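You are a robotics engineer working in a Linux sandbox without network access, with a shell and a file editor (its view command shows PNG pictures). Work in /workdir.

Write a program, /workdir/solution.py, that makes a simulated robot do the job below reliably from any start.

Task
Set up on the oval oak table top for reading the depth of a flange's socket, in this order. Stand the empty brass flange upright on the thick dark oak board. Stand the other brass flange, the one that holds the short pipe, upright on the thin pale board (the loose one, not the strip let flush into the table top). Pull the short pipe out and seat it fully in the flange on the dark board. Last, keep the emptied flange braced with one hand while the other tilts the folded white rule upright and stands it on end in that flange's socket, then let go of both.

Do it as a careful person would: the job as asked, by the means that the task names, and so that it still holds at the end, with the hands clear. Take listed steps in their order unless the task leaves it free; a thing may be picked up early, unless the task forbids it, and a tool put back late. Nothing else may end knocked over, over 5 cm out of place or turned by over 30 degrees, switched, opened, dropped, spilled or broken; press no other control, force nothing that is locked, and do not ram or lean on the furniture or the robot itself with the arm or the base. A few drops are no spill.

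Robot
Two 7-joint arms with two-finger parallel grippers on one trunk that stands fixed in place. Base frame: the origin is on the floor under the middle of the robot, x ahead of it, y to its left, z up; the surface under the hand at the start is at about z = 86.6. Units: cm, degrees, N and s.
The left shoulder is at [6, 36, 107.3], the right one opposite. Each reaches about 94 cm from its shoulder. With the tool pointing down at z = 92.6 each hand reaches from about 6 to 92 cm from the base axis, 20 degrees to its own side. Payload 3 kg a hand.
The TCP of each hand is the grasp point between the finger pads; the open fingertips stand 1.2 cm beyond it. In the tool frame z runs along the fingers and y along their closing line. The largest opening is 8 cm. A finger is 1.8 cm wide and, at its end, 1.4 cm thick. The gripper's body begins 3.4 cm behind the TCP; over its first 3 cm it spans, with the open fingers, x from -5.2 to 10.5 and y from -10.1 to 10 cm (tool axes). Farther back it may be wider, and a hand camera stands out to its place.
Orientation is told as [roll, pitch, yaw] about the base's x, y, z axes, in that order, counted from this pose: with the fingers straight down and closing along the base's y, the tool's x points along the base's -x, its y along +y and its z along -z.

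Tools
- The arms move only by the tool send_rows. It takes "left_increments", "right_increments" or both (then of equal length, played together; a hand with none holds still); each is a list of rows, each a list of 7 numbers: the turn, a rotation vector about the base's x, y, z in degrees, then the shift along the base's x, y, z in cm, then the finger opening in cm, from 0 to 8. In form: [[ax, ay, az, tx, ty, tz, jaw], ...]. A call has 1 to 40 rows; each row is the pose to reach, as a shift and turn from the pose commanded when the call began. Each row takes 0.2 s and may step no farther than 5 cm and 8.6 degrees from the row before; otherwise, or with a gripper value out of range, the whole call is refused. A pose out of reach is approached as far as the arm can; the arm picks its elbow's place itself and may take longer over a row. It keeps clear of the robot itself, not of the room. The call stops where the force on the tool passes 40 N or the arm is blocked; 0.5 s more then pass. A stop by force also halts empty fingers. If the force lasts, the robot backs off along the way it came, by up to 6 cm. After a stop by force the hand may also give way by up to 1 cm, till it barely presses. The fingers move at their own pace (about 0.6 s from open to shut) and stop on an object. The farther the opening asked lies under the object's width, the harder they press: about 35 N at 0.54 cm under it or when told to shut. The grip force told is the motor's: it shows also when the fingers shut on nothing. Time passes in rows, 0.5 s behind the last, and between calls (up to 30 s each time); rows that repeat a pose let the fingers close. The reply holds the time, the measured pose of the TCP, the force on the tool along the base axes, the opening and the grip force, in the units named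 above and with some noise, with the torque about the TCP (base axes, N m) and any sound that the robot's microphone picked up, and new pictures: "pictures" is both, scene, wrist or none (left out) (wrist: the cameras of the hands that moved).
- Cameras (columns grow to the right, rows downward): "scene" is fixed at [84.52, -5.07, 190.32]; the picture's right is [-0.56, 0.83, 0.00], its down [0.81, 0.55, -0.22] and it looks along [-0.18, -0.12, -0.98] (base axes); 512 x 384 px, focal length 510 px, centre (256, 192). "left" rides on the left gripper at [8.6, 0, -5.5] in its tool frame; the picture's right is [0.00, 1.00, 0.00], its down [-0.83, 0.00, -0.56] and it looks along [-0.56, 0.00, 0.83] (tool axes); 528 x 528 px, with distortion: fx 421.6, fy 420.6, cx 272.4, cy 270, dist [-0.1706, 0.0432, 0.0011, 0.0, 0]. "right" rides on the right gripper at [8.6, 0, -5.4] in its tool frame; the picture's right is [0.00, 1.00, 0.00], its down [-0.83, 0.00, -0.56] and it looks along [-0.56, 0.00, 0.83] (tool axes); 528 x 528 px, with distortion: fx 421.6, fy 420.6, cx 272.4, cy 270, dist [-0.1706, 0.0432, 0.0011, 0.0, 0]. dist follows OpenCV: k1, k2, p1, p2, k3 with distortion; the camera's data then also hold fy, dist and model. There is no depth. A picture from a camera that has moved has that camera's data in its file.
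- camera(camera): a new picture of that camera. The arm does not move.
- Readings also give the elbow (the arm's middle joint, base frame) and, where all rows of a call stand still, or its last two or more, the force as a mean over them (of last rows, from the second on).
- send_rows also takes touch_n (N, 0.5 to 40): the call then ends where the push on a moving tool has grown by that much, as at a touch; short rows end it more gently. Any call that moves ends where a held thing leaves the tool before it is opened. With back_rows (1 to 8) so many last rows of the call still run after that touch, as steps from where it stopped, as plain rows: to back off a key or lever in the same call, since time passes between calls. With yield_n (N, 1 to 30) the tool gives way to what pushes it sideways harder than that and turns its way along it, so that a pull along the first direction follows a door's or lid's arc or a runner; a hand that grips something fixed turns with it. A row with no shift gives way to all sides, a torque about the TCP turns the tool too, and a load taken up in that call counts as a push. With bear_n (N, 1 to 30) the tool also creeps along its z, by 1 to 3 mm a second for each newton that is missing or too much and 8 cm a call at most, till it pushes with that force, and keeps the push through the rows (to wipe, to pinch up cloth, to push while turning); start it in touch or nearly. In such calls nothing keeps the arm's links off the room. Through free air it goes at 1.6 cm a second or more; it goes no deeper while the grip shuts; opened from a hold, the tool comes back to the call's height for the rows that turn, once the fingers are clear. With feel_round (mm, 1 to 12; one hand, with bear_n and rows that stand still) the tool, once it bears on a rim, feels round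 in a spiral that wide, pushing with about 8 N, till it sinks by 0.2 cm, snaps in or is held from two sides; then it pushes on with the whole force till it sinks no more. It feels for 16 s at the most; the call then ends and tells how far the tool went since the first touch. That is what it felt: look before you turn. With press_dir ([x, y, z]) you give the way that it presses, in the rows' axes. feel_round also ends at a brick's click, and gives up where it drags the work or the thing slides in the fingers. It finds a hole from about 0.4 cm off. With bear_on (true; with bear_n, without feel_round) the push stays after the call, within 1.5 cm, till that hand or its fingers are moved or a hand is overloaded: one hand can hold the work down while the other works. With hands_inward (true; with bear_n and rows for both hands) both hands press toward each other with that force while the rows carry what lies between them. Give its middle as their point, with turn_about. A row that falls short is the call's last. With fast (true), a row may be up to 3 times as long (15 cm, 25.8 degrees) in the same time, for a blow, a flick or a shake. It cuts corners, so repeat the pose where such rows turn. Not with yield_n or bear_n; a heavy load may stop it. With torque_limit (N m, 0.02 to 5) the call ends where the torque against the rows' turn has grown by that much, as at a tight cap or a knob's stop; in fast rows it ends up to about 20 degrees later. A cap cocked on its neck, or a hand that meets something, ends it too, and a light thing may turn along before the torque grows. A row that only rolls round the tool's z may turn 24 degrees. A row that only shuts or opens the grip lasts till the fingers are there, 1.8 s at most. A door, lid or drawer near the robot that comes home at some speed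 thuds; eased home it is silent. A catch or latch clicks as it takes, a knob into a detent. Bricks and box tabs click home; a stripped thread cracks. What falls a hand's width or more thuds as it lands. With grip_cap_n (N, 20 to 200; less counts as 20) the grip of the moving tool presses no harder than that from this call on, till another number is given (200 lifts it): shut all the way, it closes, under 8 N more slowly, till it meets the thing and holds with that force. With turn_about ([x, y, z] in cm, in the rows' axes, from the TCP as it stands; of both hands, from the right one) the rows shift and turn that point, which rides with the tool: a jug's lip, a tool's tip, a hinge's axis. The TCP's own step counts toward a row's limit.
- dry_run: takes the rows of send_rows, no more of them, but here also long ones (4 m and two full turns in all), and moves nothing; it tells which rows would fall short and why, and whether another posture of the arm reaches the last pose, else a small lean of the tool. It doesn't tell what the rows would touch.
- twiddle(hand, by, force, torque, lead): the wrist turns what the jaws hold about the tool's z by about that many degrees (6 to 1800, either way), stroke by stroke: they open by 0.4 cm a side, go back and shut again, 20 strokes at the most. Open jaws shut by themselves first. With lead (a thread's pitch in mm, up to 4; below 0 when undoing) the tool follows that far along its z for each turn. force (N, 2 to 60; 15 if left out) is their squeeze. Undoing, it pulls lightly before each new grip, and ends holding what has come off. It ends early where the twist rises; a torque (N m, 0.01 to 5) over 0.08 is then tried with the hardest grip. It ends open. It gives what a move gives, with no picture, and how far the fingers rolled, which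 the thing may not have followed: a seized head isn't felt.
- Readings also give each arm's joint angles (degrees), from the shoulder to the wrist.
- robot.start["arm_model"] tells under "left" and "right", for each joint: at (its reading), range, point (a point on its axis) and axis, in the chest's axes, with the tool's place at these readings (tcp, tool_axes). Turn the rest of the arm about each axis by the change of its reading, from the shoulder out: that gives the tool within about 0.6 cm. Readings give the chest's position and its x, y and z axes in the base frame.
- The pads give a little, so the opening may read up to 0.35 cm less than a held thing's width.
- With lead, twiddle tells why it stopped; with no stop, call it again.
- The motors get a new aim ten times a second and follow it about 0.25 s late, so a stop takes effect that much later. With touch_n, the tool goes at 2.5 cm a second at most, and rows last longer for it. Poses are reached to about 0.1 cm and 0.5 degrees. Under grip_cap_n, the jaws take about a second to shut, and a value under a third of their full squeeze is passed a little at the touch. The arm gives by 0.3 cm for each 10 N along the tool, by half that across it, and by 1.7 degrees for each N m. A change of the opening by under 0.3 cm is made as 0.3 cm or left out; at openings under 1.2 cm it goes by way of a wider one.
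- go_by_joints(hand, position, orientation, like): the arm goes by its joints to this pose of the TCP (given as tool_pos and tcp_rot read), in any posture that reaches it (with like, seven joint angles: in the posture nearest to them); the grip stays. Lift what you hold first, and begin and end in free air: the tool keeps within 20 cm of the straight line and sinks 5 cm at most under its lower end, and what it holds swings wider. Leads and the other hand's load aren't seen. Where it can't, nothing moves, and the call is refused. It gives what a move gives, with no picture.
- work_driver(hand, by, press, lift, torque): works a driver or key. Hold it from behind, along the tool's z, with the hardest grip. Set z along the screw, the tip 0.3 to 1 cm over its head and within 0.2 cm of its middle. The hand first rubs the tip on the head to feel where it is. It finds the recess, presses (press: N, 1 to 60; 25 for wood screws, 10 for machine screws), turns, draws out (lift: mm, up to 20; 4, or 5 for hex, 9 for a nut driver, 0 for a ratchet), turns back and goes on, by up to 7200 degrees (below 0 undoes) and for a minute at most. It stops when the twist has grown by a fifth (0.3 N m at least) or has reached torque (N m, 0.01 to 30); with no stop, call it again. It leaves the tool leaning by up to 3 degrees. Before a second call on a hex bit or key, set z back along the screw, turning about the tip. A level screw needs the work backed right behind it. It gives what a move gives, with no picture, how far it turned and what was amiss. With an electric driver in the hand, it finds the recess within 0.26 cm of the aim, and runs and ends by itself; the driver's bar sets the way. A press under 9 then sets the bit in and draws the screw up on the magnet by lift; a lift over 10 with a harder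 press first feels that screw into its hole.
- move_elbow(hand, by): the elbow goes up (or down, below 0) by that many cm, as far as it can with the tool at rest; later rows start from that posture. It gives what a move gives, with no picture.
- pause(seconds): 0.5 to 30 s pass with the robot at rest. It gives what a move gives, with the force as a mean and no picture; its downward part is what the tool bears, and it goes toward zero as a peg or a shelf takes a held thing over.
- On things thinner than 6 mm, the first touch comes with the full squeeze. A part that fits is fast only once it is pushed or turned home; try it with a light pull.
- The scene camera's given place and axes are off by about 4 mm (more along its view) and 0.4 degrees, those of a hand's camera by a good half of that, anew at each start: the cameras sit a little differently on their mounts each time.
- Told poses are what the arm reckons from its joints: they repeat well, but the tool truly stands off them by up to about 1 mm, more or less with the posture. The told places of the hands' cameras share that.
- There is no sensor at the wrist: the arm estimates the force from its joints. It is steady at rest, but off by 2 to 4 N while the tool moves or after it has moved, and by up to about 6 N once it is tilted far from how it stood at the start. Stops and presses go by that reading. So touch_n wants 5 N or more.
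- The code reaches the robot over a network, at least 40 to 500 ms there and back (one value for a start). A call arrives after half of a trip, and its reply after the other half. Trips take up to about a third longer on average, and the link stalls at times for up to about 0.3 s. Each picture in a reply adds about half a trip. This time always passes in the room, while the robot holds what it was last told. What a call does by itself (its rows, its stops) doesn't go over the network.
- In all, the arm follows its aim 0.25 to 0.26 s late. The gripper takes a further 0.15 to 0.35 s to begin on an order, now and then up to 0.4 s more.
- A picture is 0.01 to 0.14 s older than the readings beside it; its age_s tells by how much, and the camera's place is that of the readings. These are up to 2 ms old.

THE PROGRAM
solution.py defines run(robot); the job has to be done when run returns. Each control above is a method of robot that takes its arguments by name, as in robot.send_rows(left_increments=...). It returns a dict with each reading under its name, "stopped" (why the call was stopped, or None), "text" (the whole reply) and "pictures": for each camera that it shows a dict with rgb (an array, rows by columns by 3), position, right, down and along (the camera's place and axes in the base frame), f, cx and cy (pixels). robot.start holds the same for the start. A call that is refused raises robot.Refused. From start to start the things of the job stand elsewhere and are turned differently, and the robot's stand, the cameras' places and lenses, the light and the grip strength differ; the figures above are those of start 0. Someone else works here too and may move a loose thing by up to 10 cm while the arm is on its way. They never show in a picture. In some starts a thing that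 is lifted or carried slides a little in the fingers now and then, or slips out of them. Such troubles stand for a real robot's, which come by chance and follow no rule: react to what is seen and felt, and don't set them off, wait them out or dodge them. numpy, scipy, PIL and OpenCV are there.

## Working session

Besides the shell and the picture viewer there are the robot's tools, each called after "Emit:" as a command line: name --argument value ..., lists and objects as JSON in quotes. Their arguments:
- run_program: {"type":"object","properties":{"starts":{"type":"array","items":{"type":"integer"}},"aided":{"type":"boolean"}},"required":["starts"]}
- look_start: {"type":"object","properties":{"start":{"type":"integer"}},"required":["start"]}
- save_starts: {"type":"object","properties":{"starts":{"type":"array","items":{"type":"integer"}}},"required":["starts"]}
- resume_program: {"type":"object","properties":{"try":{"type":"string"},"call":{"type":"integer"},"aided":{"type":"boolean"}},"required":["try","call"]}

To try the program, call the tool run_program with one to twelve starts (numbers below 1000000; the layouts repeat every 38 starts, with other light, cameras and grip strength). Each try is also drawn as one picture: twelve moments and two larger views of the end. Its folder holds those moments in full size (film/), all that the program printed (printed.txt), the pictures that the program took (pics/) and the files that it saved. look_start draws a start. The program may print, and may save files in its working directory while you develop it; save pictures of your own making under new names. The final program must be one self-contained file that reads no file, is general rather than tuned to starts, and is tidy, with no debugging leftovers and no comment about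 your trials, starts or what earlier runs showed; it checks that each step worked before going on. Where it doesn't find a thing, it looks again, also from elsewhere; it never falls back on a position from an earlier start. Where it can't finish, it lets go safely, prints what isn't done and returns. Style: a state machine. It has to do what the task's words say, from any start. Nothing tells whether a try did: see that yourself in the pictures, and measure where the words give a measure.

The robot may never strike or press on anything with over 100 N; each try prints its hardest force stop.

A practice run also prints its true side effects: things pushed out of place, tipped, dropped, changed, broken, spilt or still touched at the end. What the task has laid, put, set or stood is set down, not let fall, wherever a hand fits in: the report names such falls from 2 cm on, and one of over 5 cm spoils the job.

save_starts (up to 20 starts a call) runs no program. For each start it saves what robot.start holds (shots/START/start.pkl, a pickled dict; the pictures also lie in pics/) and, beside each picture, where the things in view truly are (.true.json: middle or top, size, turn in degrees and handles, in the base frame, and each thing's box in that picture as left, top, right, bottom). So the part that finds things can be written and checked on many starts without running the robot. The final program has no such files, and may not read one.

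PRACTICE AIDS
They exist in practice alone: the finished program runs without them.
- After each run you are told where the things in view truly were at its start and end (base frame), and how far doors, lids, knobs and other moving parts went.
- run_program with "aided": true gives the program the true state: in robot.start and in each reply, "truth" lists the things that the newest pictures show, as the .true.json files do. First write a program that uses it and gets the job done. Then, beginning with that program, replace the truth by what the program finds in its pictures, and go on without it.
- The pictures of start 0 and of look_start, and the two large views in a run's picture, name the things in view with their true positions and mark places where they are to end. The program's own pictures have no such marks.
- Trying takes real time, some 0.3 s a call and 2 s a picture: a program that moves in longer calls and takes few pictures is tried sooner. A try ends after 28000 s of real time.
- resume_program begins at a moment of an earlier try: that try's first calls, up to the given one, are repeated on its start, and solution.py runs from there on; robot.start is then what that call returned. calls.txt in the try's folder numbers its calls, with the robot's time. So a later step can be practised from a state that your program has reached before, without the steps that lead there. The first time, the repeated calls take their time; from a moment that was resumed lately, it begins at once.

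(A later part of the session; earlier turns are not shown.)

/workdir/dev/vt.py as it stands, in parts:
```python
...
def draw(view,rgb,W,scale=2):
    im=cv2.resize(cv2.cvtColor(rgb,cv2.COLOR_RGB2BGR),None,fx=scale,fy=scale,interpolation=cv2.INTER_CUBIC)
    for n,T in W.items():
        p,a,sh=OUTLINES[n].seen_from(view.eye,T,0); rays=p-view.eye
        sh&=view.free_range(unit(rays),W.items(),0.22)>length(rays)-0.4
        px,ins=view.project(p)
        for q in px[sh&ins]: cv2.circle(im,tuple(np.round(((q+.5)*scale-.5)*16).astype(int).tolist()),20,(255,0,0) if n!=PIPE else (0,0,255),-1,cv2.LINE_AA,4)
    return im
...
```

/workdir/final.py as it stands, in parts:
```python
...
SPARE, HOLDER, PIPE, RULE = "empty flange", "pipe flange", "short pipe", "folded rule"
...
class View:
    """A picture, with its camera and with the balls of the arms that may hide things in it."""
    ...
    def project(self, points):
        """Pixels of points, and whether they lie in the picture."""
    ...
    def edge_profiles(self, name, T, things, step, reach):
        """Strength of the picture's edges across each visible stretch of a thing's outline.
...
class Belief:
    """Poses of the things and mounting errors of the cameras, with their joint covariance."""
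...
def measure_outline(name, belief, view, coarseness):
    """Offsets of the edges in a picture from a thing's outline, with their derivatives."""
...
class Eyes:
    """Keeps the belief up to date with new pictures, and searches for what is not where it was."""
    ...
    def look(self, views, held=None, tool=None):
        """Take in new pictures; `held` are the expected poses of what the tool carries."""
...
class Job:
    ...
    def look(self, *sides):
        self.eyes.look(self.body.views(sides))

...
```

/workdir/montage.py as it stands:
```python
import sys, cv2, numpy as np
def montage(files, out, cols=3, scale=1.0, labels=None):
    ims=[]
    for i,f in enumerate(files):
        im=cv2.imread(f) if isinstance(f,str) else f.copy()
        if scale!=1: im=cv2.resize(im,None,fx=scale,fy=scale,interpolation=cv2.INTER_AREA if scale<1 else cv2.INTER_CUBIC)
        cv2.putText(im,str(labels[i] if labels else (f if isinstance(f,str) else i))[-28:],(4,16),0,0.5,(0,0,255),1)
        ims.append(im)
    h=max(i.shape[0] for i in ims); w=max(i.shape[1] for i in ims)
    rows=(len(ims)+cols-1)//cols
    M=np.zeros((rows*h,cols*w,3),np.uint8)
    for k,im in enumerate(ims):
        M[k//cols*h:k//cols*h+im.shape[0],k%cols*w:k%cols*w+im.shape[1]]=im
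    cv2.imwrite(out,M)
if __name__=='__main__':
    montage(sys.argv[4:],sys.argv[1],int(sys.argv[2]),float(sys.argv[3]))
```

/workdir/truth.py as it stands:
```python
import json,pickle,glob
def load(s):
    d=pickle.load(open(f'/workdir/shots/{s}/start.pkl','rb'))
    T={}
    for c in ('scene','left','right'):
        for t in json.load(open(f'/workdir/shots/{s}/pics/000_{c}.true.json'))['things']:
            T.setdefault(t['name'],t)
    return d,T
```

Emit:
run_program --starts '[2,3]' --aided true

```text
start 2: the program ran to its end; ended at 355 s after 138 calls; force stops 0; side effects: none; picture: runs/009_start2/film.png
truly, at the start (base frame, cm): spare flange middle [72.8, -19.1, 93.6], turned -135.0 degrees; dark oak sample middle [84.3, -33.4, 92.3], turned -19.0 degrees; pipe flange middle [84.0, -3.5, 93.6], turned -105.0 degrees; thin test board middle [60.8, -8.5, 91.0], turned -45.0 degrees; short pipe middle [84.0, -3.5, 97.1], turned -125.0 degrees; spare flange socket top [72.8, -19.1, 91.2], turned -147.0 degrees; folding rule middle [57.2, -20.9, 92.1], turned 131.0 degrees; flange socket top [84.0, -3.5, 91.3], turned -135.0 degrees; wireless charger middle [71.7, 8.4, 88.5], turned -143.0 degrees; foam mounting pad middle [71.6, 8.5, 87.2], turned -143.0 degrees
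truly, at the end (base frame, cm): spare flange middle [84.9, -32.8, 97.4], turned -137.0 degrees; dark oak sample middle [84.3, -33.4, 92.3], turned -19.0 degrees; pipe flange middle [60.7, -8.5, 94.8], turned -105.0 degrees; thin test board middle [60.8, -8.5, 91.0], turned -45.0 degrees; short pipe middle [84.9, -32.7, 100.9], turned -124.0 degrees; spare flange socket top [84.9, -32.8, 95.0], turned -149.0 degrees; folding rule middle [60.8, -8.5, 104.2], turned -153.0 degrees; flange socket top [60.7, -8.5, 92.5], turned -135.0 degrees; paint brush middle [55.5, 43.5, 86.8], turned 45.0 degrees; wireless charger middle [71.7, 8.4, 88.5], turned -143.0 degrees; foam mounting pad middle [71.6, 8.5, 87.2], turned -143.0 degrees
approach: the folded rule is not where it was
All four steps are done.
cpu 56 s, 280 MB, 33 looks

start 3: the program ran to its end; ended at 374 s after 141 calls; force stops 0; side effects: none; picture: runs/009_start3/film.png
truly, at the start (base frame, cm): spare flange middle [76.4, -22.6, 93.6], turned -135.0 degrees; dark oak sample middle [85.8, -41.5, 92.3], turned -150.0 degrees; pipe flange middle [87.5, -7.0, 93.6], turned -105.0 degrees; thin test board middle [64.3, -12.0, 91.0], turned -45.0 degrees; short pipe middle [87.5, -7.0, 97.1], turned -125.0 degrees; spare flange socket top [76.4, -22.6, 91.2], turned -147.0 degrees; folding rule middle [59.6, -21.1, 92.1], turned 145.0 degrees; flange socket top [87.5, -7.0, 91.3], turned -135.0 degrees
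truly, at the end (base frame, cm): spare flange middle [86.2, -41.4, 97.4], turned -136.0 degrees; dark oak sample middle [85.8, -41.5, 92.3], turned -150.0 degrees; pipe flange middle [64.3, -11.9, 94.8], turned -105.0 degrees; thin test board middle [64.3, -12.0, 91.0], turned -45.0 degrees; short pipe middle [86.2, -41.5, 100.9], turned -129.0 degrees; spare flange socket top [86.2, -41.4, 95.0], turned -148.0 degrees; folding rule middle [64.6, -11.9, 104.2], turned 30.0 degrees; flange socket top [64.3, -11.9, 92.5], turned -135.0 degrees; paint brush middle [59.0, 40.0, 86.8], turned 45.0 degrees; felt waxing block middle [53.7, 46.7, 87.8], turned -141.0 degrees; sponge middle [37.8, 43.5, 87.6]
All four steps are done.
cpu 83 s, 273 MB, 44 looks
```

View /workdir/runs/009_start2/film.png

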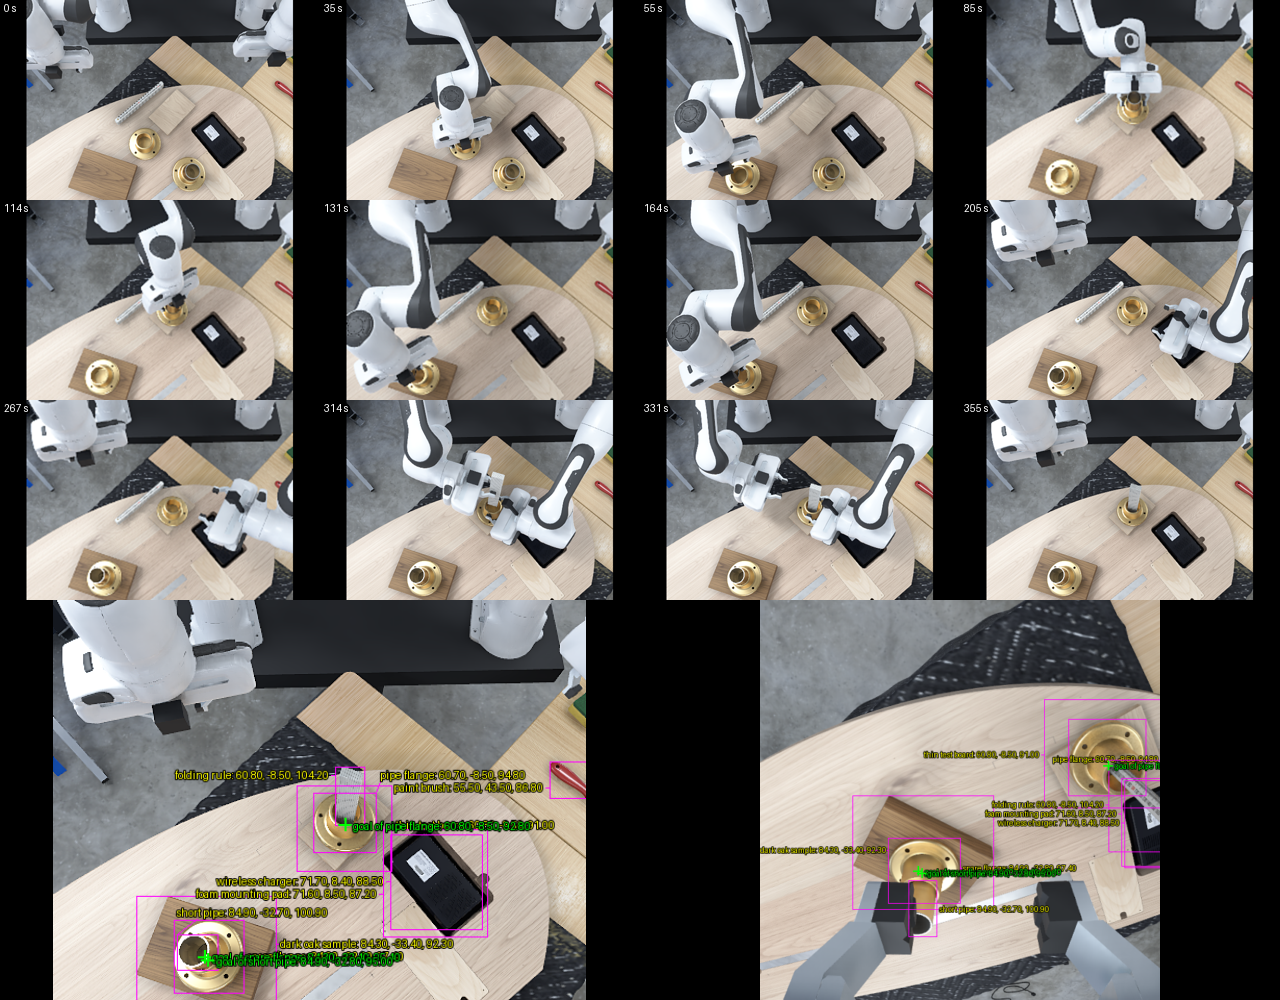

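```bash
cd /workdir && grep -v "^  t.*go_by_joints" runs/009_start2/trace.txt | grep -v "send_rows [a-z]* 1  " | cut -c1-230 | head -150
```

```text
== survey None right cpu 0
       again empty flange found  0.8s
       again pipe flange found  0.7s
       again dark board found  1.4s
       again short pipe found  0.1s
       again pale board found  5.1s
       again folded rule found  4.7s
     look 0 ['s', 'r', 'l']  | empty 61/73 e0.24 | pipe 35/51 e0.28 | dark 75/75 e0.17 | pipe 30/33 e0.23 | pale 64/76 e0.28 | rule 61/85 e0.32
== choose None right cpu 14
== approach empty flange right cpu 14
  t26.0 send_rows right 5  [69.92, -19.59, 105.2] F [-0.7, 0.1, 2.1] w 8.01 0.0  
     look 1 ['s', 'r']  | empty 41/46 e0.19 (-0.07 0.18 -0.01 tilt 0.0/0) | pipe 27/32 e0.25 | dark 26/27 e0.13 | pipe 16/17 e0.23 | pale 21/23 e0.23 | rule 7/7 e0.26
== grasp empty flange right cpu 15
  t33.6 send_rows right 25 {'touch_n': 12} [72.71, -18.91, 94.48] F [-1.0, -0.2, 2.5] w 8.01 0.0  
     look 2 ['s', 'r']  | empty 14/18 e0.19 (-0.07 0.17 -0.01 tilt 0.0/0) | pipe 15/20 e0.23 | dark 17/17 e0.13 | pipe 13/14 e0.23 | pale 14/15 e0.22 | rule 0/0 e0.26
  t36.8 send_rows right 2  [72.69, -18.96, 94.51] F [0.5, 0.6, 2.1] w 6.51 38.8  
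       truth empty flange [72.8, -18.9, 93.7] -135.0 0 [90.4, 96.9] in hand [0.1 0.  0.8]
== lift empty flange right cpu 15
  t38.4 send_rows right 4  [72.7, -18.97, 97.01] F [0.7, 0.4, -8.8] w 6.51 39.4  
       truth empty flange [72.8, -18.9, 96.2] -135.0 0 [92.9, 99.4] in hand [0.1 0.  0.8]
     look 3 ['s', 'r']  | empty 15/17 e0.12 (-0.11 -0.04 0.01 tilt 0.1/0) | pipe 16/20 e0.06 | dark 17/18 e0.09 | pipe 13/14 e0.12 | pale 15/16 e0.12 | rule 0/0 e0.10
== carry empty flange right cpu 16
  t43.9 send_rows right 15  [84.29, -33.23, 100.85] F [-0.7, 0.2, -6.3] w 6.51 38.7  
       truth empty flange [84.4, -33.2, 100.0] -135.0 0 [96.7, 103.3] in hand [ 0.1 -0.   0.8]
     look 4 ['s', 'r', 'l']  | empty 23/29 e0.10 (-0.08 -0.00 0.05 tilt 0.4/0) | pipe 29/40 e0.06 | dark 31/37 e0.09 | pipe 31/33 e0.11 | pale 41/51 e0.15 | rule 35/50 e0.12
== set_down empty flange right cpu 17
       truth empty flange [84.4, -33.4, 100.0] -135.0 0 [96.7, 103.3] in hand [0.1 0.  0.8]
  t49.8 send_rows right 12 {'touch_n': 7} [84.3, -33.51, 98.29] F [-2.4, -0.1, -1.9] w 6.51 39.0 stopped in row 11 (right hand): the force on the tool changed by as much as was asked; the commanded pose now lies on the row's line,
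       truth empty flange [84.4, -33.4, 97.4] -135.0 0 [94.2, 100.7] in hand [0.1 0.1 0.9]
== release empty flange right cpu 17
  t51.4 send_rows right 2  [84.31, -33.51, 98.29] F [-1.4, 0.1, 0.8] w 8.01 0.1  
  t54.1 send_rows right 10  [81.61, -34.31, 108.88] F [0.1, 0.1, 0.0] w 8.01 0.1  
       again empty flange found  0.1s
     look 5 ['s', 'r']  | empty 36/45 e0.12 (0.04 -0.11 0.01 tilt 0.0/0) | pipe 17/20 e0.05 | dark 23/27 e0.10 | pipe 14/14 e0.12 | pale 24/24 e0.14 | rule 21/26 e0.12
  t57.3 send_rows right 4  [81.59, -34.34, 115.9] F [-1.2, 0.3, 0.4] w 8.01 0.1  
== choose empty flange right cpu 17
== approach pipe flange right cpu 18
  t64.9 send_rows right 7  [73.58, -3.33, 100.41] F [-0.6, -0.1, 2.4] w 8.01 0.1  
     look 6 ['s', 'r']  | empty 18/24 e0.17 | pipe 30/41 e0.12 (-0.12 -0.01 0.00 tilt 0.0/0) | dark 17/17 e0.15 | pipe 33/34 e0.11 | pale 4/4 e0.22 | rule 13/19 e0.18
== grasp pipe flange right cpu 18
  t72.7 send_rows right 25 {'touch_n': 12} [83.27, -3.48, 95.55] F [-2.3, 0.0, 1.5] w 8.01 0.0  
       again pipe flange found  0.1s
     look 7 ['s', 'r']  | empty 18/24 e0.17 | pipe 14/18 e0.06 (0.03 0.05 0.01 tilt 0.0/0) | dark 17/17 e0.15 | pipe 20/24 e0.13 | pale 1/1 e0.22 | rule 10/15 e0.18
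  t76.5 send_rows right 2  [83.27, -3.51, 95.53] F [-1.8, 0.6, 1.7] w 6.44 39.4  
== lift pipe flange right cpu 19
  t78.2 send_rows right 4  [83.32, -3.5, 98.1] F [-0.8, 0.1, -11.6] w 6.44 39.1  
       truth pipe flange [84.0, -3.5, 96.2] -105.0 0 [92.9, 99.5] in hand [-1.4 -0.   1.4]
       truth short pipe [84.0, -3.5, 99.7] -125.0 0 [93.8, 105.6] in hand [ 1.7 -0.  -0.1]
     look 8 ['s', 'r']  | empty 18/24 e0.17 | pipe 11/15 e0.04 (-0.04 0.01 0.02 tilt 0.2/0) | dark 17/17 e0.16 | pipe 22/23 e0.18 | pale 0/0 e0.22 | rule 11/16 e0.18
== carry pipe flange right cpu 20
  t84.5 send_rows right 19  [59.98, -8.47, 99.29] F [-0.2, 0.0, -9.7] w 6.44 39.5  
       truth pipe flange [60.7, -8.5, 97.4] -105.0 0 [94.1, 100.7] in hand [-1.4  0.   1.5]
       truth short pipe [60.7, -8.5, 100.9] -125.0 0 [95.0, 106.7] in hand [ 1.8  0.  -0.1]
     look 9 ['s', 'r', 'l']  | empty 31/43 e0.17 | pipe 22/29 e0.20 (-0.17 0.05 -0.10 tilt 0.5/0) | dark 47/50 e0.14 | pipe 39/42 e0.23 | pale 27/35 e0.22 | rule 17/23 e0.16
== set_down pipe flange right cpu 21
       truth pipe flange [60.8, -8.6, 97.4] -105.0 1 [94.1, 100.8] in hand [-1.4  0.   1.5]
       truth short pipe [60.8, -8.6, 100.9] -125.0 1 [95.1, 106.8] in hand [ 1.7  0.  -0. ]
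  t90.5 send_rows right 12 {'touch_n': 7} [60.06, -8.54, 96.75] F [0.1, -0.9, -6.7] w 6.44 38.7 stopped in row 11 (right hand): the force on the tool changed by as much as was asked; the commanded pose now lies on the row's line, 
       truth pipe flange [60.8, -8.5, 94.9] -105.0 0 [91.6, 98.2] in hand [-1.4 -0.1  1.5]
       truth short pipe [60.8, -8.5, 98.4] -125.0 0 [92.5, 104.2] in hand [ 1.8 -0.  -0. ]
== release pipe flange right cpu 21
  t92.1 send_rows right 2  [60.06, -8.53, 96.76] F [-0.2, -0.8, 0.7] w 7.94 0.1  
  t94.8 send_rows right 10  [50.14, -8.35, 101.51] F [0.5, -0.2, -1.7] w 7.94 0.0  
       again pipe flange found  0.1s
       again short pipe found  0.1s
     look 10 ['s', 'r']  | empty 19/26 e0.16 | pipe 25/38 e0.21 (-0.20 -0.06 -0.02 tilt 0.0/0) | dark 22/23 e0.14 | pipe 33/34 e0.24 | pale 27/34 e0.20 | rule 33/39 e0.16
  t98.7 send_rows right 7  [50.18, -8.35, 116.03] F [-1.1, -0.8, -0.3] w 7.94 0.1  
== choose pipe flange right cpu 21
== approach short pipe right cpu 23
  t106.3 send_rows right 2  [58.09, -10.16, 112.33] F [-0.5, 0.1, 0.6] w 7.56 0.2  
     look 11 ['s', 'r']  | empty 18/24 e0.19 | pipe 27/40 e0.17 | dark 18/18 e0.15 | pipe 34/34 e0.20 (-0.18 -0.09 0.02 tilt 0.5/0) | pale 23/28 e0.14 | rule 14/19 e0.10
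== grasp short pipe right cpu 23
  t114.0 send_rows right 25 {'touch_n': 12} [60.6, -8.6, 101.66] F [-0.3, -0.5, 1.9] w 7.56 0.0  
       again folded rule found  3.1s
     look 12 ['s', 'r']  | empty 18/24 e0.19 | pipe 24/32 e0.17 | dark 17/17 e0.15 | pipe 6/6 e0.20 (-0.17 -0.09 0.02 tilt 0.4/0) | pale 21/25 e0.14 | rule 20/23 e44.28 ***
  t120.5 send_rows right 2  [60.61, -8.63, 101.66] F [-0.2, -0.6, 1.5] w 4.72 38.6  
== lift short pipe right cpu 27
  t123.4 send_rows right 11  [60.64, -8.71, 109.91] F [-0.9, 0.1, -5.6] w 4.72 38.4  
       truth short pipe [60.8, -8.5, 106.5] -124.0 1 [100.6, 112.4] in hand [0.6 0.1 3.4]
     look 13 ['s', 'r']  | empty 18/24 e0.19 | pipe 19/30 e0.18 | dark 17/17 e0.15 | pipe 12/13 e0.17 (-0.15 -0.09 -0.01 tilt 0.7/1) | pale 19/23 e0.13 | rule 20/23 e44.30 ***
== reroute short pipe right cpu 27
== carry short pipe right cpu 28
  t131.2 send_rows right 26  [84.39, -33.63, 112.38] F [-2.0, 2.1, -3.2] w 4.72 38.0  
       truth short pipe [84.6, -33.5, 109.0] -123.0 0 [103.1, 114.9] in hand [0.6 0.  3.3]
     look 14 ['s', 'r', 'l']  | empty 30/46 e0.18 | pipe 38/47 e0.18 | dark 41/44 e0.15 | pipe 24/25 e0.12 (-0.08 -0.06 0.07 tilt 0.4/0) | pale 26/37 e0.13 | rule 13/19 e44.27 ***
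== set_down short pipe right cpu 28
  t134.7 send_rows right 3  [84.36, -33.61, 110.9] F [-0.4, 1.2, -2.2] w 4.72 38.2  
       truth short pipe [84.5, -33.4, 107.5] -123.0 0 [101.6, 113.4] in hand [0.6 0.1 3.3]
     look 15 ['s', 'r']  | empty 24/28 e0.19 | pipe 19/23 e0.17 | dark 16/19 e0.15 | pipe 7/12 e0.57 *** (-0.44 -0.30 -0.20 tilt 2.7/0) | pale 16/17 e0.13 | rule 14/14 e44.26 ***
       truth short pipe [84.9, -33.3, 107.4] -123.0 3 [101.4, 113.3] in hand [0.6 0.1 3.3]
  t139.2 send_rows right 24 {'touch_n': 7} [84.57, -33.56, 109.94] F [-1.4, 0.7, -1.0] w 4.72 38.4 stopped in row 6 (right hand): the force on the tool changed by as much as was asked; the commanded pose now lies on the row's line
       truth short pipe [84.9, -33.3, 106.6] -123.0 2 [100.6, 112.5] in hand [0.6 0.  3.3]
  t156.5 send_rows right 2 {'feel_round': 5} [84.45, -32.93, 109.89] F [-6.4, -2.9, 5.3] w 4.72 38.5  
time: 156.5
left_tool_pos: [55.95, 24.99, 124.02]
left_tcp_rot: [0.0, -14.0, -58.0]
left_wrist_force: [1.3, 0.8, -0.7]
left_mean force: [-0.02, 0.32, -0.66]
left_moment: [-0.19, 0.03, 0.02]
left_width: 8.01
left_grasp_force: 0.0
left_joint angles: [9.1, -14.7, -0.3, 112.7, 11.0, 73.0, -51.7]
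left_elbow: [6.0, 36.1, 139.99]
right_tool_pos: [84.45, -32.93, 109.89]
right_tcp_rot: [0.0, -16.7, 30.0]
right_wrist_force: [-6.4, -2.9, 5.3]
right_mean force: [-1.3, 0.22, 4.93]
right_moment: [-0.26, 0.15, -0.2]
right_width: 4.72
right_grasp_force: 38.5
right_joint angles: [3.9, 37.0, -5.1, 65.3, 12.6, 6
       truth empty flange [84.6, -32.8, 97.4] -137.0 0 [94.2, 100.7] in hand [ 3.4  0.  12. ]
       truth short pipe [84.8, -32.7, 106.5] -124.0 3 [100.5, 112.5] in hand [0.6 0.  3.4]
       again empty flange found  0.1s
     look 16 ['s', 'r', 'l']  | empty 30/41 e0.19 | pipe 38/47 e0.18 | dark 42/45 e0.15 | pipe 23/26 e0.10 (-0.03 -0.09 -0.01 tilt 3.0/3) | pale 27/37 e0.14 | rule 18/25 e44.25 ***
  t160.0 send_rows right 2  [84.62, -32.79, 110.58] F [-0.8, -0.1, -4.8] w 4.72 38.2  
       truth short pipe [85.0, -32.5, 107.2] -124.0 4 [101.2, 113.2] in hand [0.5 0.  3.4]
     look 17 ['s', 'r', 'l']  | empty 32/42 e0.20 | pipe 38/47 e0.18 | dark 42/45 e0.15 | pipe 24/26 e0.16 (-0.05 -0.14 0.06 tilt 3.7/4) | pale 27/37 e0.15 | rule 15/22 e44.24 ***
       truth short pipe [84.7, -32.9, 107.4] -124.0 0 [101.5, 113.3] in hand [0.5 0.  3.4]
     look 18 ['s', 'r']  | empty 23/30 e0.21 | pipe 19/23 e0.18 | dark 16/19 e0.15 | pipe 8/11 e0.61 *** (-0.45 -0.32 -0.26 tilt 1.6/0) | pale 16/17 e0.15 | rule 16/16 e44.24 ***
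       truth short pipe [85.0, -32.7, 107.5] -124.0 2 [101.5, 113.4] in hand [0.5 0.1 3.4]
  t168.1 send_rows right 24 {'touch_n': 7} [84.66, -32.94, 109.94] F [-0.4, -0.2, -1.3] w 4.72 38.3 stopped in row 7 (right hand): the force on the tool changed by as much as was asked; the commanded pose now lies on the row's lin
       truth short pipe [85.0, -32.7, 106.5] -124.0 2 [100.6, 112.5] in hand [0.5 0.  3.4]
  t179.9 send_rows right 2 {'feel_round': 5} [84.48, -33.2, 104.42] F [-1.4, -0.2, -1.1] w 4.72 38.4 stopped in row 2 (right hand): it sank and bears again, or is held from two sides; the commanded pose is now the measured one 
time: 179.9
left_tool_pos: [55.99, 24.99, 124.0]
left_tcp_rot: [0.0, -14.0, -58.0]
left_wrist_force: [0.5, 0.6, -0.6]
left_mean force: [0.16, 0.33, -0.17]
left_moment: [-0.23, 0.06, 0.1]
left_width: 8.01
left_grasp_force: 0.1
left_joint angles: [9.1, -14.7, -0.3, 112.7, 11.0, 73.0, -51.7]
left_elbow: [6.0, 36.1, 139.99]
right_tool_pos: [84.48, -33.2, 104.42]
right_tcp_rot: [1.2, -15.8, 29.6]
right_wrist_force: [-1.4, -0.2, -1.1]
right_mean force: [-1.34, -0.01, 2.99]
right_moment: [0.01, 0.14, -0.13]
right_width: 4.72
right_grasp_force: 38.4
right_joint angles: [3.0, 38.8, -3.9, 69.7, 13.1, 58
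       truth empty flange [84.8, -32.8, 97.4] -137.0 0 [94.2, 100.7] in hand [1.5 0.  6.9]
       truth short pipe [84.8, -32.9, 101.0] -124.0 2 [95.1, 107.0] in hand [0.5 0.  3.4]
  t181.4 send_rows right 4 {'touch_n': 7} [84.48, -33.2, 104.42] F [-1.4, -0.5, -1.2] w 4.72 38.0 stopped in row 4 (right hand): the force on the tool changed by as much as was asked; the commanded pose now lies on the row's line,
== release short pipe right cpu 31
  t182.9 send_rows right 2  [84.48, -33.19, 104.43] F [-1.3, -0.2, 0.6] w 7.53 0.0  
       truth short pipe [84.9, -32.7, 100.9] -124.0 0 [95.1, 106.8] in hand [0.4 0.1 3.6]
  t185.7 send_rows right 10  [82.01, -34.88, 114.97] F [-1.2, 0.6, -0.2] w 7.53 0.2  
       again empty flange found  0.1s
```

```bash
cd /workdir && cat >> dev/vt.py <<'EOF'
def load_look(run,k):
    import glob
    rec=pickle.load(open(glob.glob(f'/workdir/runs/{run}*')[0]+'/look%02d.pkl'%k,'rb'))
    pics={c:dict(p,rgb=cv2.imdecode(p['rgb'],1)) for c,p in rec['pics'].items()}
    views=[View(c,p,rec['balls']) for c,p in pics.items()]
    th,mo,cov,ha,un=rec['before'][:5]
    e=Eyes(); e.belief=Belief(dict(th),dict(mo),cov.copy()); e.handled=set(ha); e.unsettled=set(un)
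    return rec,pics,views,e
def show_look(run,ks,out='/workdir/view/look.png',scale=1.25,which='after'):
    ims=[]
    for k in ks:
        rec,pics,views,e=load_look(run,k); row=[]
        for v in views:
            v.pose=v.told@e.belief.mounts[v.camera]
            im=draw(v,pics[v.camera]['rgb'],rec[which] if which=='after' else e.belief.things,scale)
            pad=np.zeros((int(528*scale),int(528*scale),3),np.uint8); pad[:im.shape[0],:im.shape[1]]=im; row.append(pad)
        ims.append(np.concatenate(row,1))
    w=max(i.shape[1] for i in ims)
    cv2.imwrite(out,np.concatenate([np.pad(i,((0,0),(0,w-i.shape[1]),(0,0))) for i in ims],0))
EOF
cat > dev/sl.py <<'EOF'
exec(open('/workdir/dev/vt.py').read())
show_look(sys.argv[1],list(map(int,sys.argv[2:])))
EOF
python3 dev/sl.py 009_start2 12 15; grep -E "^==|look|again|TROUBLE|feel_round" runs/009_start3/trace.txt | cut -c1-200 | awk 'NR>30' | grep -v "again.* 0.[0-9]s" | head -80
```

```text
     look 8 ['s', 'r']  | empty 18/24 e0.16 | pipe 10/12 e0.10 (-0.09 -0.03 -0.01 tilt 0.4/0) | dark 23/27 e0.15 | pipe 16/16 e0.01 | pale 1/1 e0.21 | rule 10/14 e0.24
== carry pipe flange right cpu 22
     look 9 ['s', 'r', 'l']  | empty 33/43 e0.15 | pipe 24/27 e0.19 (-0.18 0.04 -0.06 tilt 0.4/0) | dark 34/39 e0.14 | pipe 32/34 e0.17 | pale 28/36 e0.21 | rule 18/25 e0.20
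== set_down pipe flange right cpu 23
== release pipe flange right cpu 23
     look 10 ['s', 'r']  | empty 19/24 e0.14 | pipe 31/41 e0.19 (-0.17 0.07 -0.01 tilt 0.0/0) | dark 29/32 e0.13 | pipe 33/34 e0.20 | pale 27/33 e0.18 | rule 28/43 e0.21
== choose pipe flange right cpu 23
== approach short pipe right cpu 25
       again folded rule found  3.8s
     look 11 ['s', 'r']  | empty 19/27 e0.11 | pipe 34/40 e0.09 | dark 37/39 e0.13 | pipe 34/34 e0.13 (-0.11 0.06 0.03 tilt 0.6/0) | pale 21/23 e0.10 | rule 20/35 e0.17
== grasp short pipe right cpu 29
       again folded rule found  3.7s
     look 12 ['s', 'r']  | empty 19/24 e0.11 | pipe 25/30 e0.09 | dark 23/28 e0.12 | pipe 5/6 e0.13 (-0.11 0.06 0.03 tilt 0.5/0) | pale 17/20 e0.10 | rule 7/14 e0.17
== lift short pipe right cpu 33
       again folded rule found  3.3s
     look 13 ['s', 'r']  | empty 19/25 e0.11 | pipe 26/30 e0.10 | dark 34/36 e0.13 | pipe 12/13 e0.12 (-0.10 0.03 -0.05 tilt 0.4/0) | pale 17/20 e0.10 | rule 15/25 e0.18
== carry short pipe right cpu 37
     look 14 ['s', 'r', 'l']  | empty 28/40 e0.13 | pipe 45/49 e0.10 | dark 44/45 e0.12 | pipe 18/22 e0.14 (-0.04 -0.05 0.13 tilt 0.3/0) | pale 25/35 e0.11 | rule 38/58 e0.16
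== set_down short pipe right cpu 38
     look 15 ['s', 'r']  | empty 19/23 e0.12 | pipe 23/24 e0.09 | dark 32/33 e0.11 | pipe 7/12 e0.53 *** (-0.52 -0.06 -0.06 tilt 2.7/0) | pale 14/16 e0.11 | rule 18/27 e0.17
  t154.6 send_rows right 2 {'feel_round': 5} [86.01, -41.32, 109.92] F [-3.5, -1.3, 6.2] w 4.7 36.7  
     look 16 ['s', 'r', 'l']  | empty 30/38 e0.11 | pipe 44/49 e0.10 | dark 44/45 e0.12 | pipe 16/23 e2.63 *** (0.10 -0.02 -2.63 tilt 4.2/5) | pale 25/35 e0.12 | rule 39/55 e0.15
     look 17 ['s', 'r', 'l']  | empty 27/35 e0.11 | pipe 43/49 e0.11 | dark 44/44 e0.12 | pipe 22/41 e3.39 *** (0.19 0.00 -3.39 tilt 4.6/5) | pale 25/35 e0.13 | rule 42/57 e0.14
     look 18 ['s', 'r']  | empty 16/21 e0.11 | pipe 22/24 e0.10 | dark 30/30 e0.11 | pipe 10/24 e3.41 *** (-0.07 0.03 -3.40 tilt 0.2/1) | pale 14/16 e0.13 | rule 17/27 e0.15
     look 19 ['s', 'r', 'l']  | empty 31/39 e0.11 | pipe 44/49 e0.11 | dark 40/42 e0.12 | pipe 9/19 e3.46 *** (-0.05 0.00 -3.45 tilt 0.3/1) | pale 23/35 e0.14 | rule 41/55 e0.14
     look 20 ['s', 'r', 'l']  | empty 26/35 e0.12 | pipe 43/49 e0.11 | dark 43/43 e0.11 | pipe 21/43 e4.55 *** (-0.18 0.00 -4.54 tilt 1.7/1) | pale 24/35 e0.15 | rule 41/58 e0.14
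     look 21 ['s', 'r']  | empty 15/21 e0.12 | pipe 22/24 e0.11 | dark 30/30 e0.11 | pipe 11/26 e4.64 *** (-0.44 -0.02 -4.62 tilt 1.8/2) | pale 15/16 e0.15 | rule 18/27 e0.14
     look 22 ['s', 'r', 'l']  | empty 29/37 e0.13 | pipe 43/49 e0.11 | dark 45/46 e0.12 | pipe 14/26 e4.35 *** (0.10 0.01 -4.35 tilt 1.7/4) | pale 23/35 e0.16 | rule 40/55 e0.15
     look 23 ['s', 'r', 'l']  | empty 24/34 e0.13 | pipe 43/49 e0.11 | dark 42/42 e0.12 | pipe 19/44 e4.40 *** (0.12 -0.08 -4.40 tilt 1.7/4) | pale 25/35 e0.16 | rule 42/58 e0.15
     look 24 ['s', 'r']  | empty 15/21 e0.13 | pipe 22/24 e0.11 | dark 29/30 e0.12 | pipe 11/26 e4.39 *** (-0.47 -0.02 -4.37 tilt 2.1/2) | pale 15/16 e0.16 | rule 18/27 e0.15
     look 25 ['s', 'r', 'l']  | empty 29/37 e0.14 | pipe 41/49 e0.11 | dark 45/46 e0.12 | pipe 13/27 e4.14 *** (0.11 0.00 -4.14 tilt 1.9/4) | pale 23/35 e0.16 | rule 39/55 e0.15
     look 26 ['s', 'r', 'l']  | empty 24/34 e0.15 | pipe 43/49 e0.12 | dark 42/42 e0.12 | pipe 21/44 e4.22 *** (0.14 -0.01 -4.21 tilt 1.7/4) | pale 25/35 e0.17 | rule 42/58 e0.16
== put_back short pipe right cpu 47
== release short pipe right cpu 47
     look 27 ['s', 'r']  | empty 21/32 e0.14 | pipe 31/36 e0.19 | dark 38/40 e0.13 | pipe 34/34 e0.18 (-0.16 0.03 0.08 tilt 0.3/0) | pale 19/23 e0.15 | rule 24/37 e0.16
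== choose short pipe right cpu 48
== approach short pipe right cpu 49
       again folded rule found  4.0s
     look 28 ['s', 'r']  | empty 20/27 e0.13 | pipe 31/38 e0.17 | dark 39/39 e0.13 | pipe 34/34 e0.19 (-0.17 0.04 0.07 tilt 0.2/0) | pale 21/23 e0.13 | rule 18/35 e0.18
== grasp short pipe right cpu 54
       again folded rule found  4.0s
     look 29 ['s', 'r']  | empty 20/24 e0.13 | pipe 24/31 e0.16 | dark 28/28 e0.13 | pipe 5/6 e0.18 (-0.17 0.03 0.06 tilt 0.1/0) | pale 16/20 e0.13 | rule 8/15 e0.18
== lift short pipe right cpu 58
       again folded rule found  3.0s
     look 30 ['s', 'r']  | empty 20/25 e0.12 | pipe 25/31 e0.16 | dark 36/36 e0.14 | pipe 12/13 e0.11 (-0.09 -0.01 -0.06 tilt 0.2/0) | pale 18/19 e0.13 | rule 14/26 e0.20
== carry short pipe right cpu 62
     look 31 ['s', 'r', 'l']  | empty 31/39 e0.14 | pipe 44/49 e0.16 | dark 44/44 e0.14 | pipe 18/22 e0.15 (-0.14 -0.02 0.05 tilt 0.2/0) | pale 24/34 e0.14 | rule 36/57 e0.18
== set_down short pipe right cpu 63
     look 32 ['s', 'r']  | empty 18/23 e0.15 | pipe 23/24 e0.15 | dark 32/33 e0.13 | pipe 8/10 e0.82 *** (-0.36 -0.01 -0.73 tilt 1.4/0) | pale 14/16 e0.14 | rule 17/25 e0.19
  t269.5 send_rows right 2 {'feel_round': 5} [85.77, -41.44, 104.48] F [1.2, 4.4, -2.8] w 4.7 38.7 stopped in row 2 (right hand): it sank and bears again, or is held from two sides; the commanded pose
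     look 33 ['s', 'r', 'l']  | empty 29/38 e0.15 | pipe 44/49 e0.15 | dark 40/41 e0.13 | pipe 3/5 e0.77 *** (-0.32 0.02 -0.70 tilt 0.3/1) | pale 25/34 e0.15 | rule 37/53 e0.16
== release short pipe right cpu 64
       again folded rule found  1.6s
     look 34 ['s', 'r']  | empty 29/33 e0.15 | pipe 23/24 e0.16 | dark 31/31 e0.12 | pipe 26/28 e0.14 (-0.12 -0.02 0.06 tilt 0.4/0) | pale 16/16 e0.15 | rule 16/27 e0.17
== choose short pipe right cpu 66
== brace folded rule right cpu 70
     look 35 ['s', 'l']  | empty 19/21 e0.15 | pipe 44/54 e0.16 | dark 28/30 e0.13 | pipe 14/14 e0.16 | pale 19/30 e0.16 | rule 34/52 e0.15 (-0.14 0.07 -0.01 tilt 90.0/0)
     look 36 ['s', 'l']  | empty 19/21 e0.14 | pipe 26/33 e0.20 | dark 27/27 e0.12 | pipe 14/14 e0.17 | pale 11/13 e0.16 | rule 38/55 e0.15 (-0.12 0.08 -0.01 tilt 90.0/0)
== approach folded rule right cpu 71
     look 37 ['s', 'r']  | empty 18/19 e0.14 | pipe 19/29 e0.12 | dark 21/21 e0.11 | pipe 14/14 e0.17 | pale 15/21 e0.15 | rule 13/17 e0.13 (-0.11 0.07 -0.02 tilt 90.0/0)
== grasp folded rule right cpu 72
       again pipe flange found  2.7s
     look 38 ['s', 'r']  | empty 17/21 e0.13 | pipe 6/11 e0.12 | dark 24/25 e0.11 | pipe 14/14 e0.17 | pale 5/8 e0.15 | rule 4/6 e0.14 (-0.11 0.07 -0.02 tilt 90.0/0)
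== lift folded rule right cpu 75
     look 39 ['s', 'r']  | empty 19/21 e0.12 | pipe 11/14 e0.09 | dark 24/26 e0.11 | pipe 14/14 e0.17 | pale 6/9 e0.14 | rule 6/6 e0.33 (-0.27 0.15 -0.12 tilt 90.6/0)
== carry folded rule right cpu 76
     look 40 ['s', 'r', 'l']  | empty 23/30 e0.11 | pipe 22/31 e0.11 | dark 39/42 e0.12 | pipe 14/14 e0.17 | pale 9/12 e0.17 | rule 15/20 e0.21 (-0.10 0.03 -0.19 tilt 0.4/91)
== set_down folded rule right cpu 77
       again pipe flange found  3.2s
     look 41 ['s', 'r', 'l']  | empty 20/26 e0.11 | pipe 15/25 e0.11 | dark 36/40 e0.12 | pipe 14/14 e0.17 | pale 8/10 e0.17 | rule 20/24 e0.25 (-0.22 0.02 -0.13 tilt 0.3/90)
== release folded rule right cpu 82
     look 42 ['s', 'r']  | empty 25/32 e0.09 | pipe 24/35 e0.13 | dark 40/43 e0.12 | pipe 14/14 e0.16 | pale 18/20 e0.12 | rule 20/22 e0.25 (-0.18 0.11 -0.13 tilt 0.7/90)
== survey folded rule right cpu 82
     look 43 ['s', 'r', 'l']  | empty 34/49 e0.12 | pipe 52/66 e0.11 | dark 61/66 e0.12 | pipe 27/31 e0.12 | pale 38/51 e0.08 | rule 37/44 e0.11 (-0.07 0.03 -0.08 tilt 0.4/90)
== choose folded rule right cpu 83
== finish folded rule right cpu 83
```

View /workdir/view/look.png

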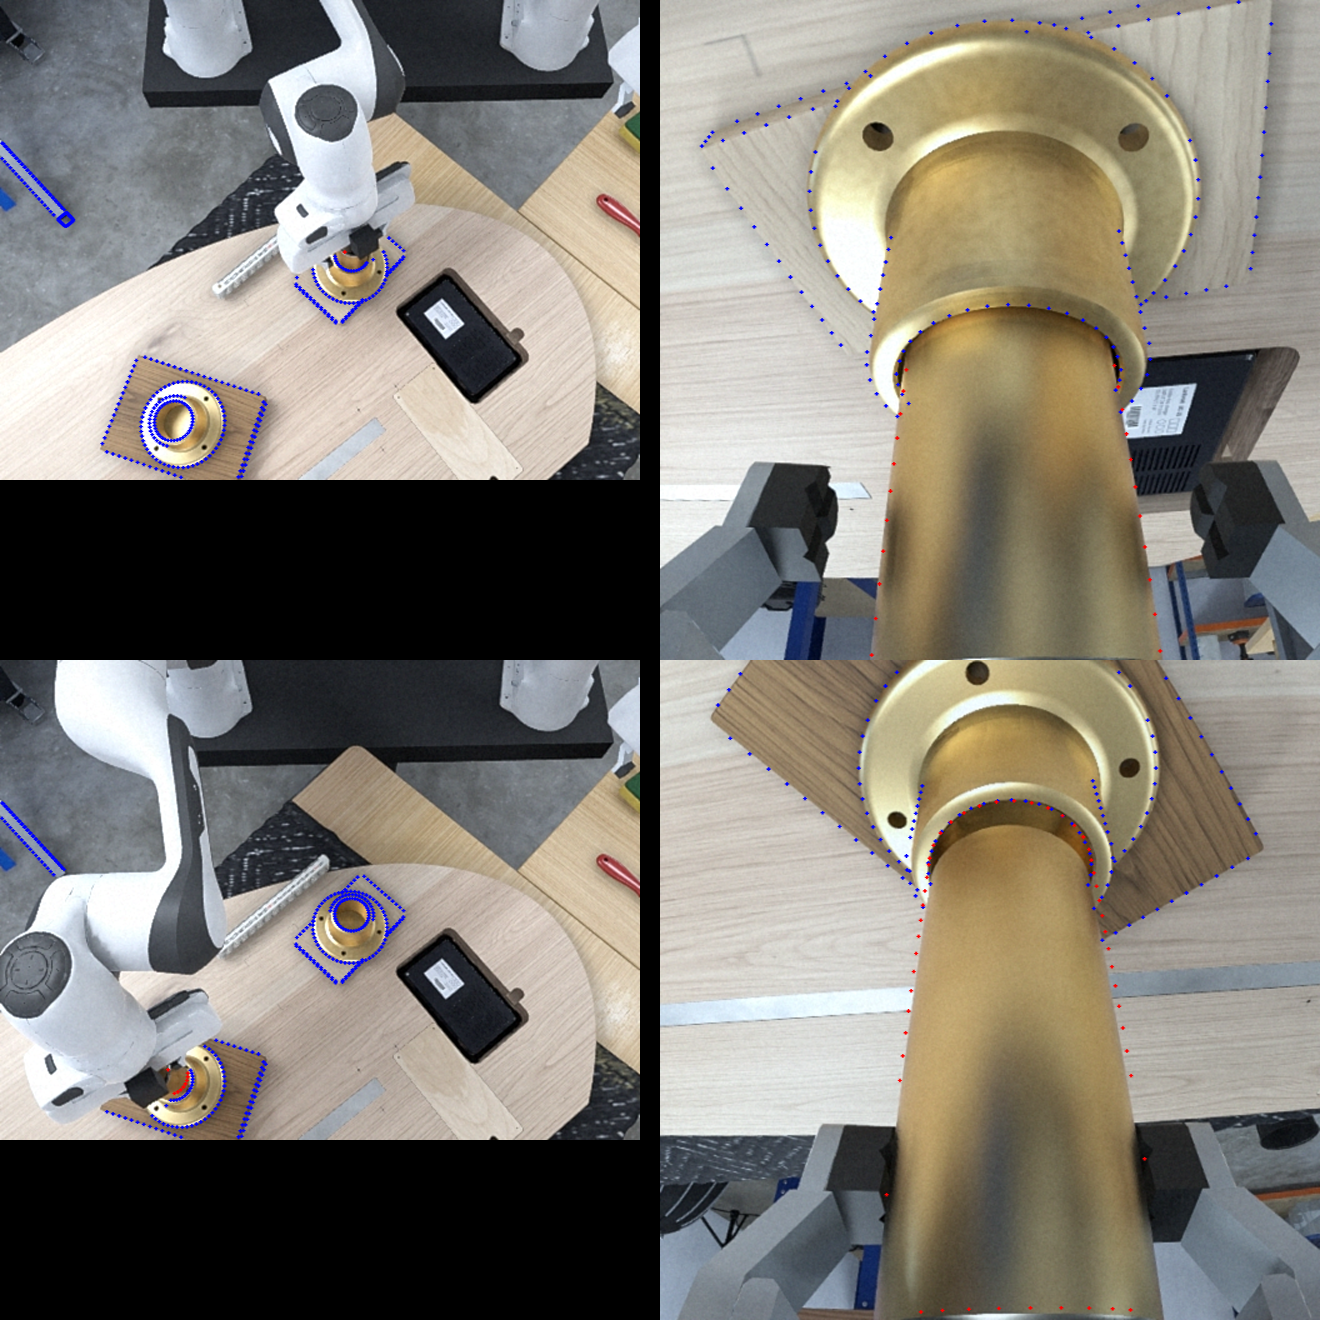

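```bash
cd /workdir && cat > dev/t8.py <<'EOF'
exec(open('/workdir/dev/vt.py').read())
ims=[]
for run,k,cam in [('009_start3',0,'scene'),('009_start3',0,'right'),('009_start3',10,'right'),('009_start3',11,'right'),('009_start3',11,'scene'),('009_start3',37,'right'),('009_start3',35,'left'),('009_start3',41,'left')]:
    rec,pics,views,e=load_look(run,k); e.look(views,rec['held'],rec['tool']); v=[v for v in views if v.camera==cam][0]
    B=e.belief; T=B.things[RULE]; r=measure_outline(RULE,B,v,0.035)
    if r is None: continue
    J,miss,step,clear=r; pts,across,off,st=v.edge_profiles(RULE,T,B.things.items(),0.035,6)
    ok=(np.abs(miss)<1.2*step+0.03)&(clear>0.3)
    px,_=v.project(pts); px2,_=v.project(pts+across*miss[:,None]); c=(px.min(0)+px.max(0))/2; sz=max((px.max(0)-px.min(0)).max()+30,80); s=440/sz
    M=np.array([[s,0,220-s*c[0]],[0,s,220-s*c[1]]]); im=cv2.warpAffine(cv2.cvtColor(pics[cam]['rgb'],cv2.COLOR_RGB2BGR),M,(440,440),flags=cv2.INTER_CUBIC)
    for p,q,o,cl in zip(px,px2,ok,clear):
        a=tuple(np.round(M@[*p,1]).astype(int).tolist()); b=tuple(np.round(M@[*q,1]).astype(int).tolist())
        cv2.circle(im,a,2,(0,160,0) if o else (0,0,255) if cl>0.3 else (255,0,0),-1)
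        if not o and cl>0.3: cv2.line(im,a,b,(0,0,255),1)
    ims.append(im)
ims+=[0*ims[0]]*(-len(ims)%4)
cv2.imwrite('/workdir/view/look.png',np.concatenate([np.concatenate(ims[i:i+4],1) for i in range(0,len(ims),4)],0))
EOF
export OMP_NUM_THREADS=1 OPENBLAS_NUM_THREADS=1; python3 dev/t8.py
```

```text
(no output)
```

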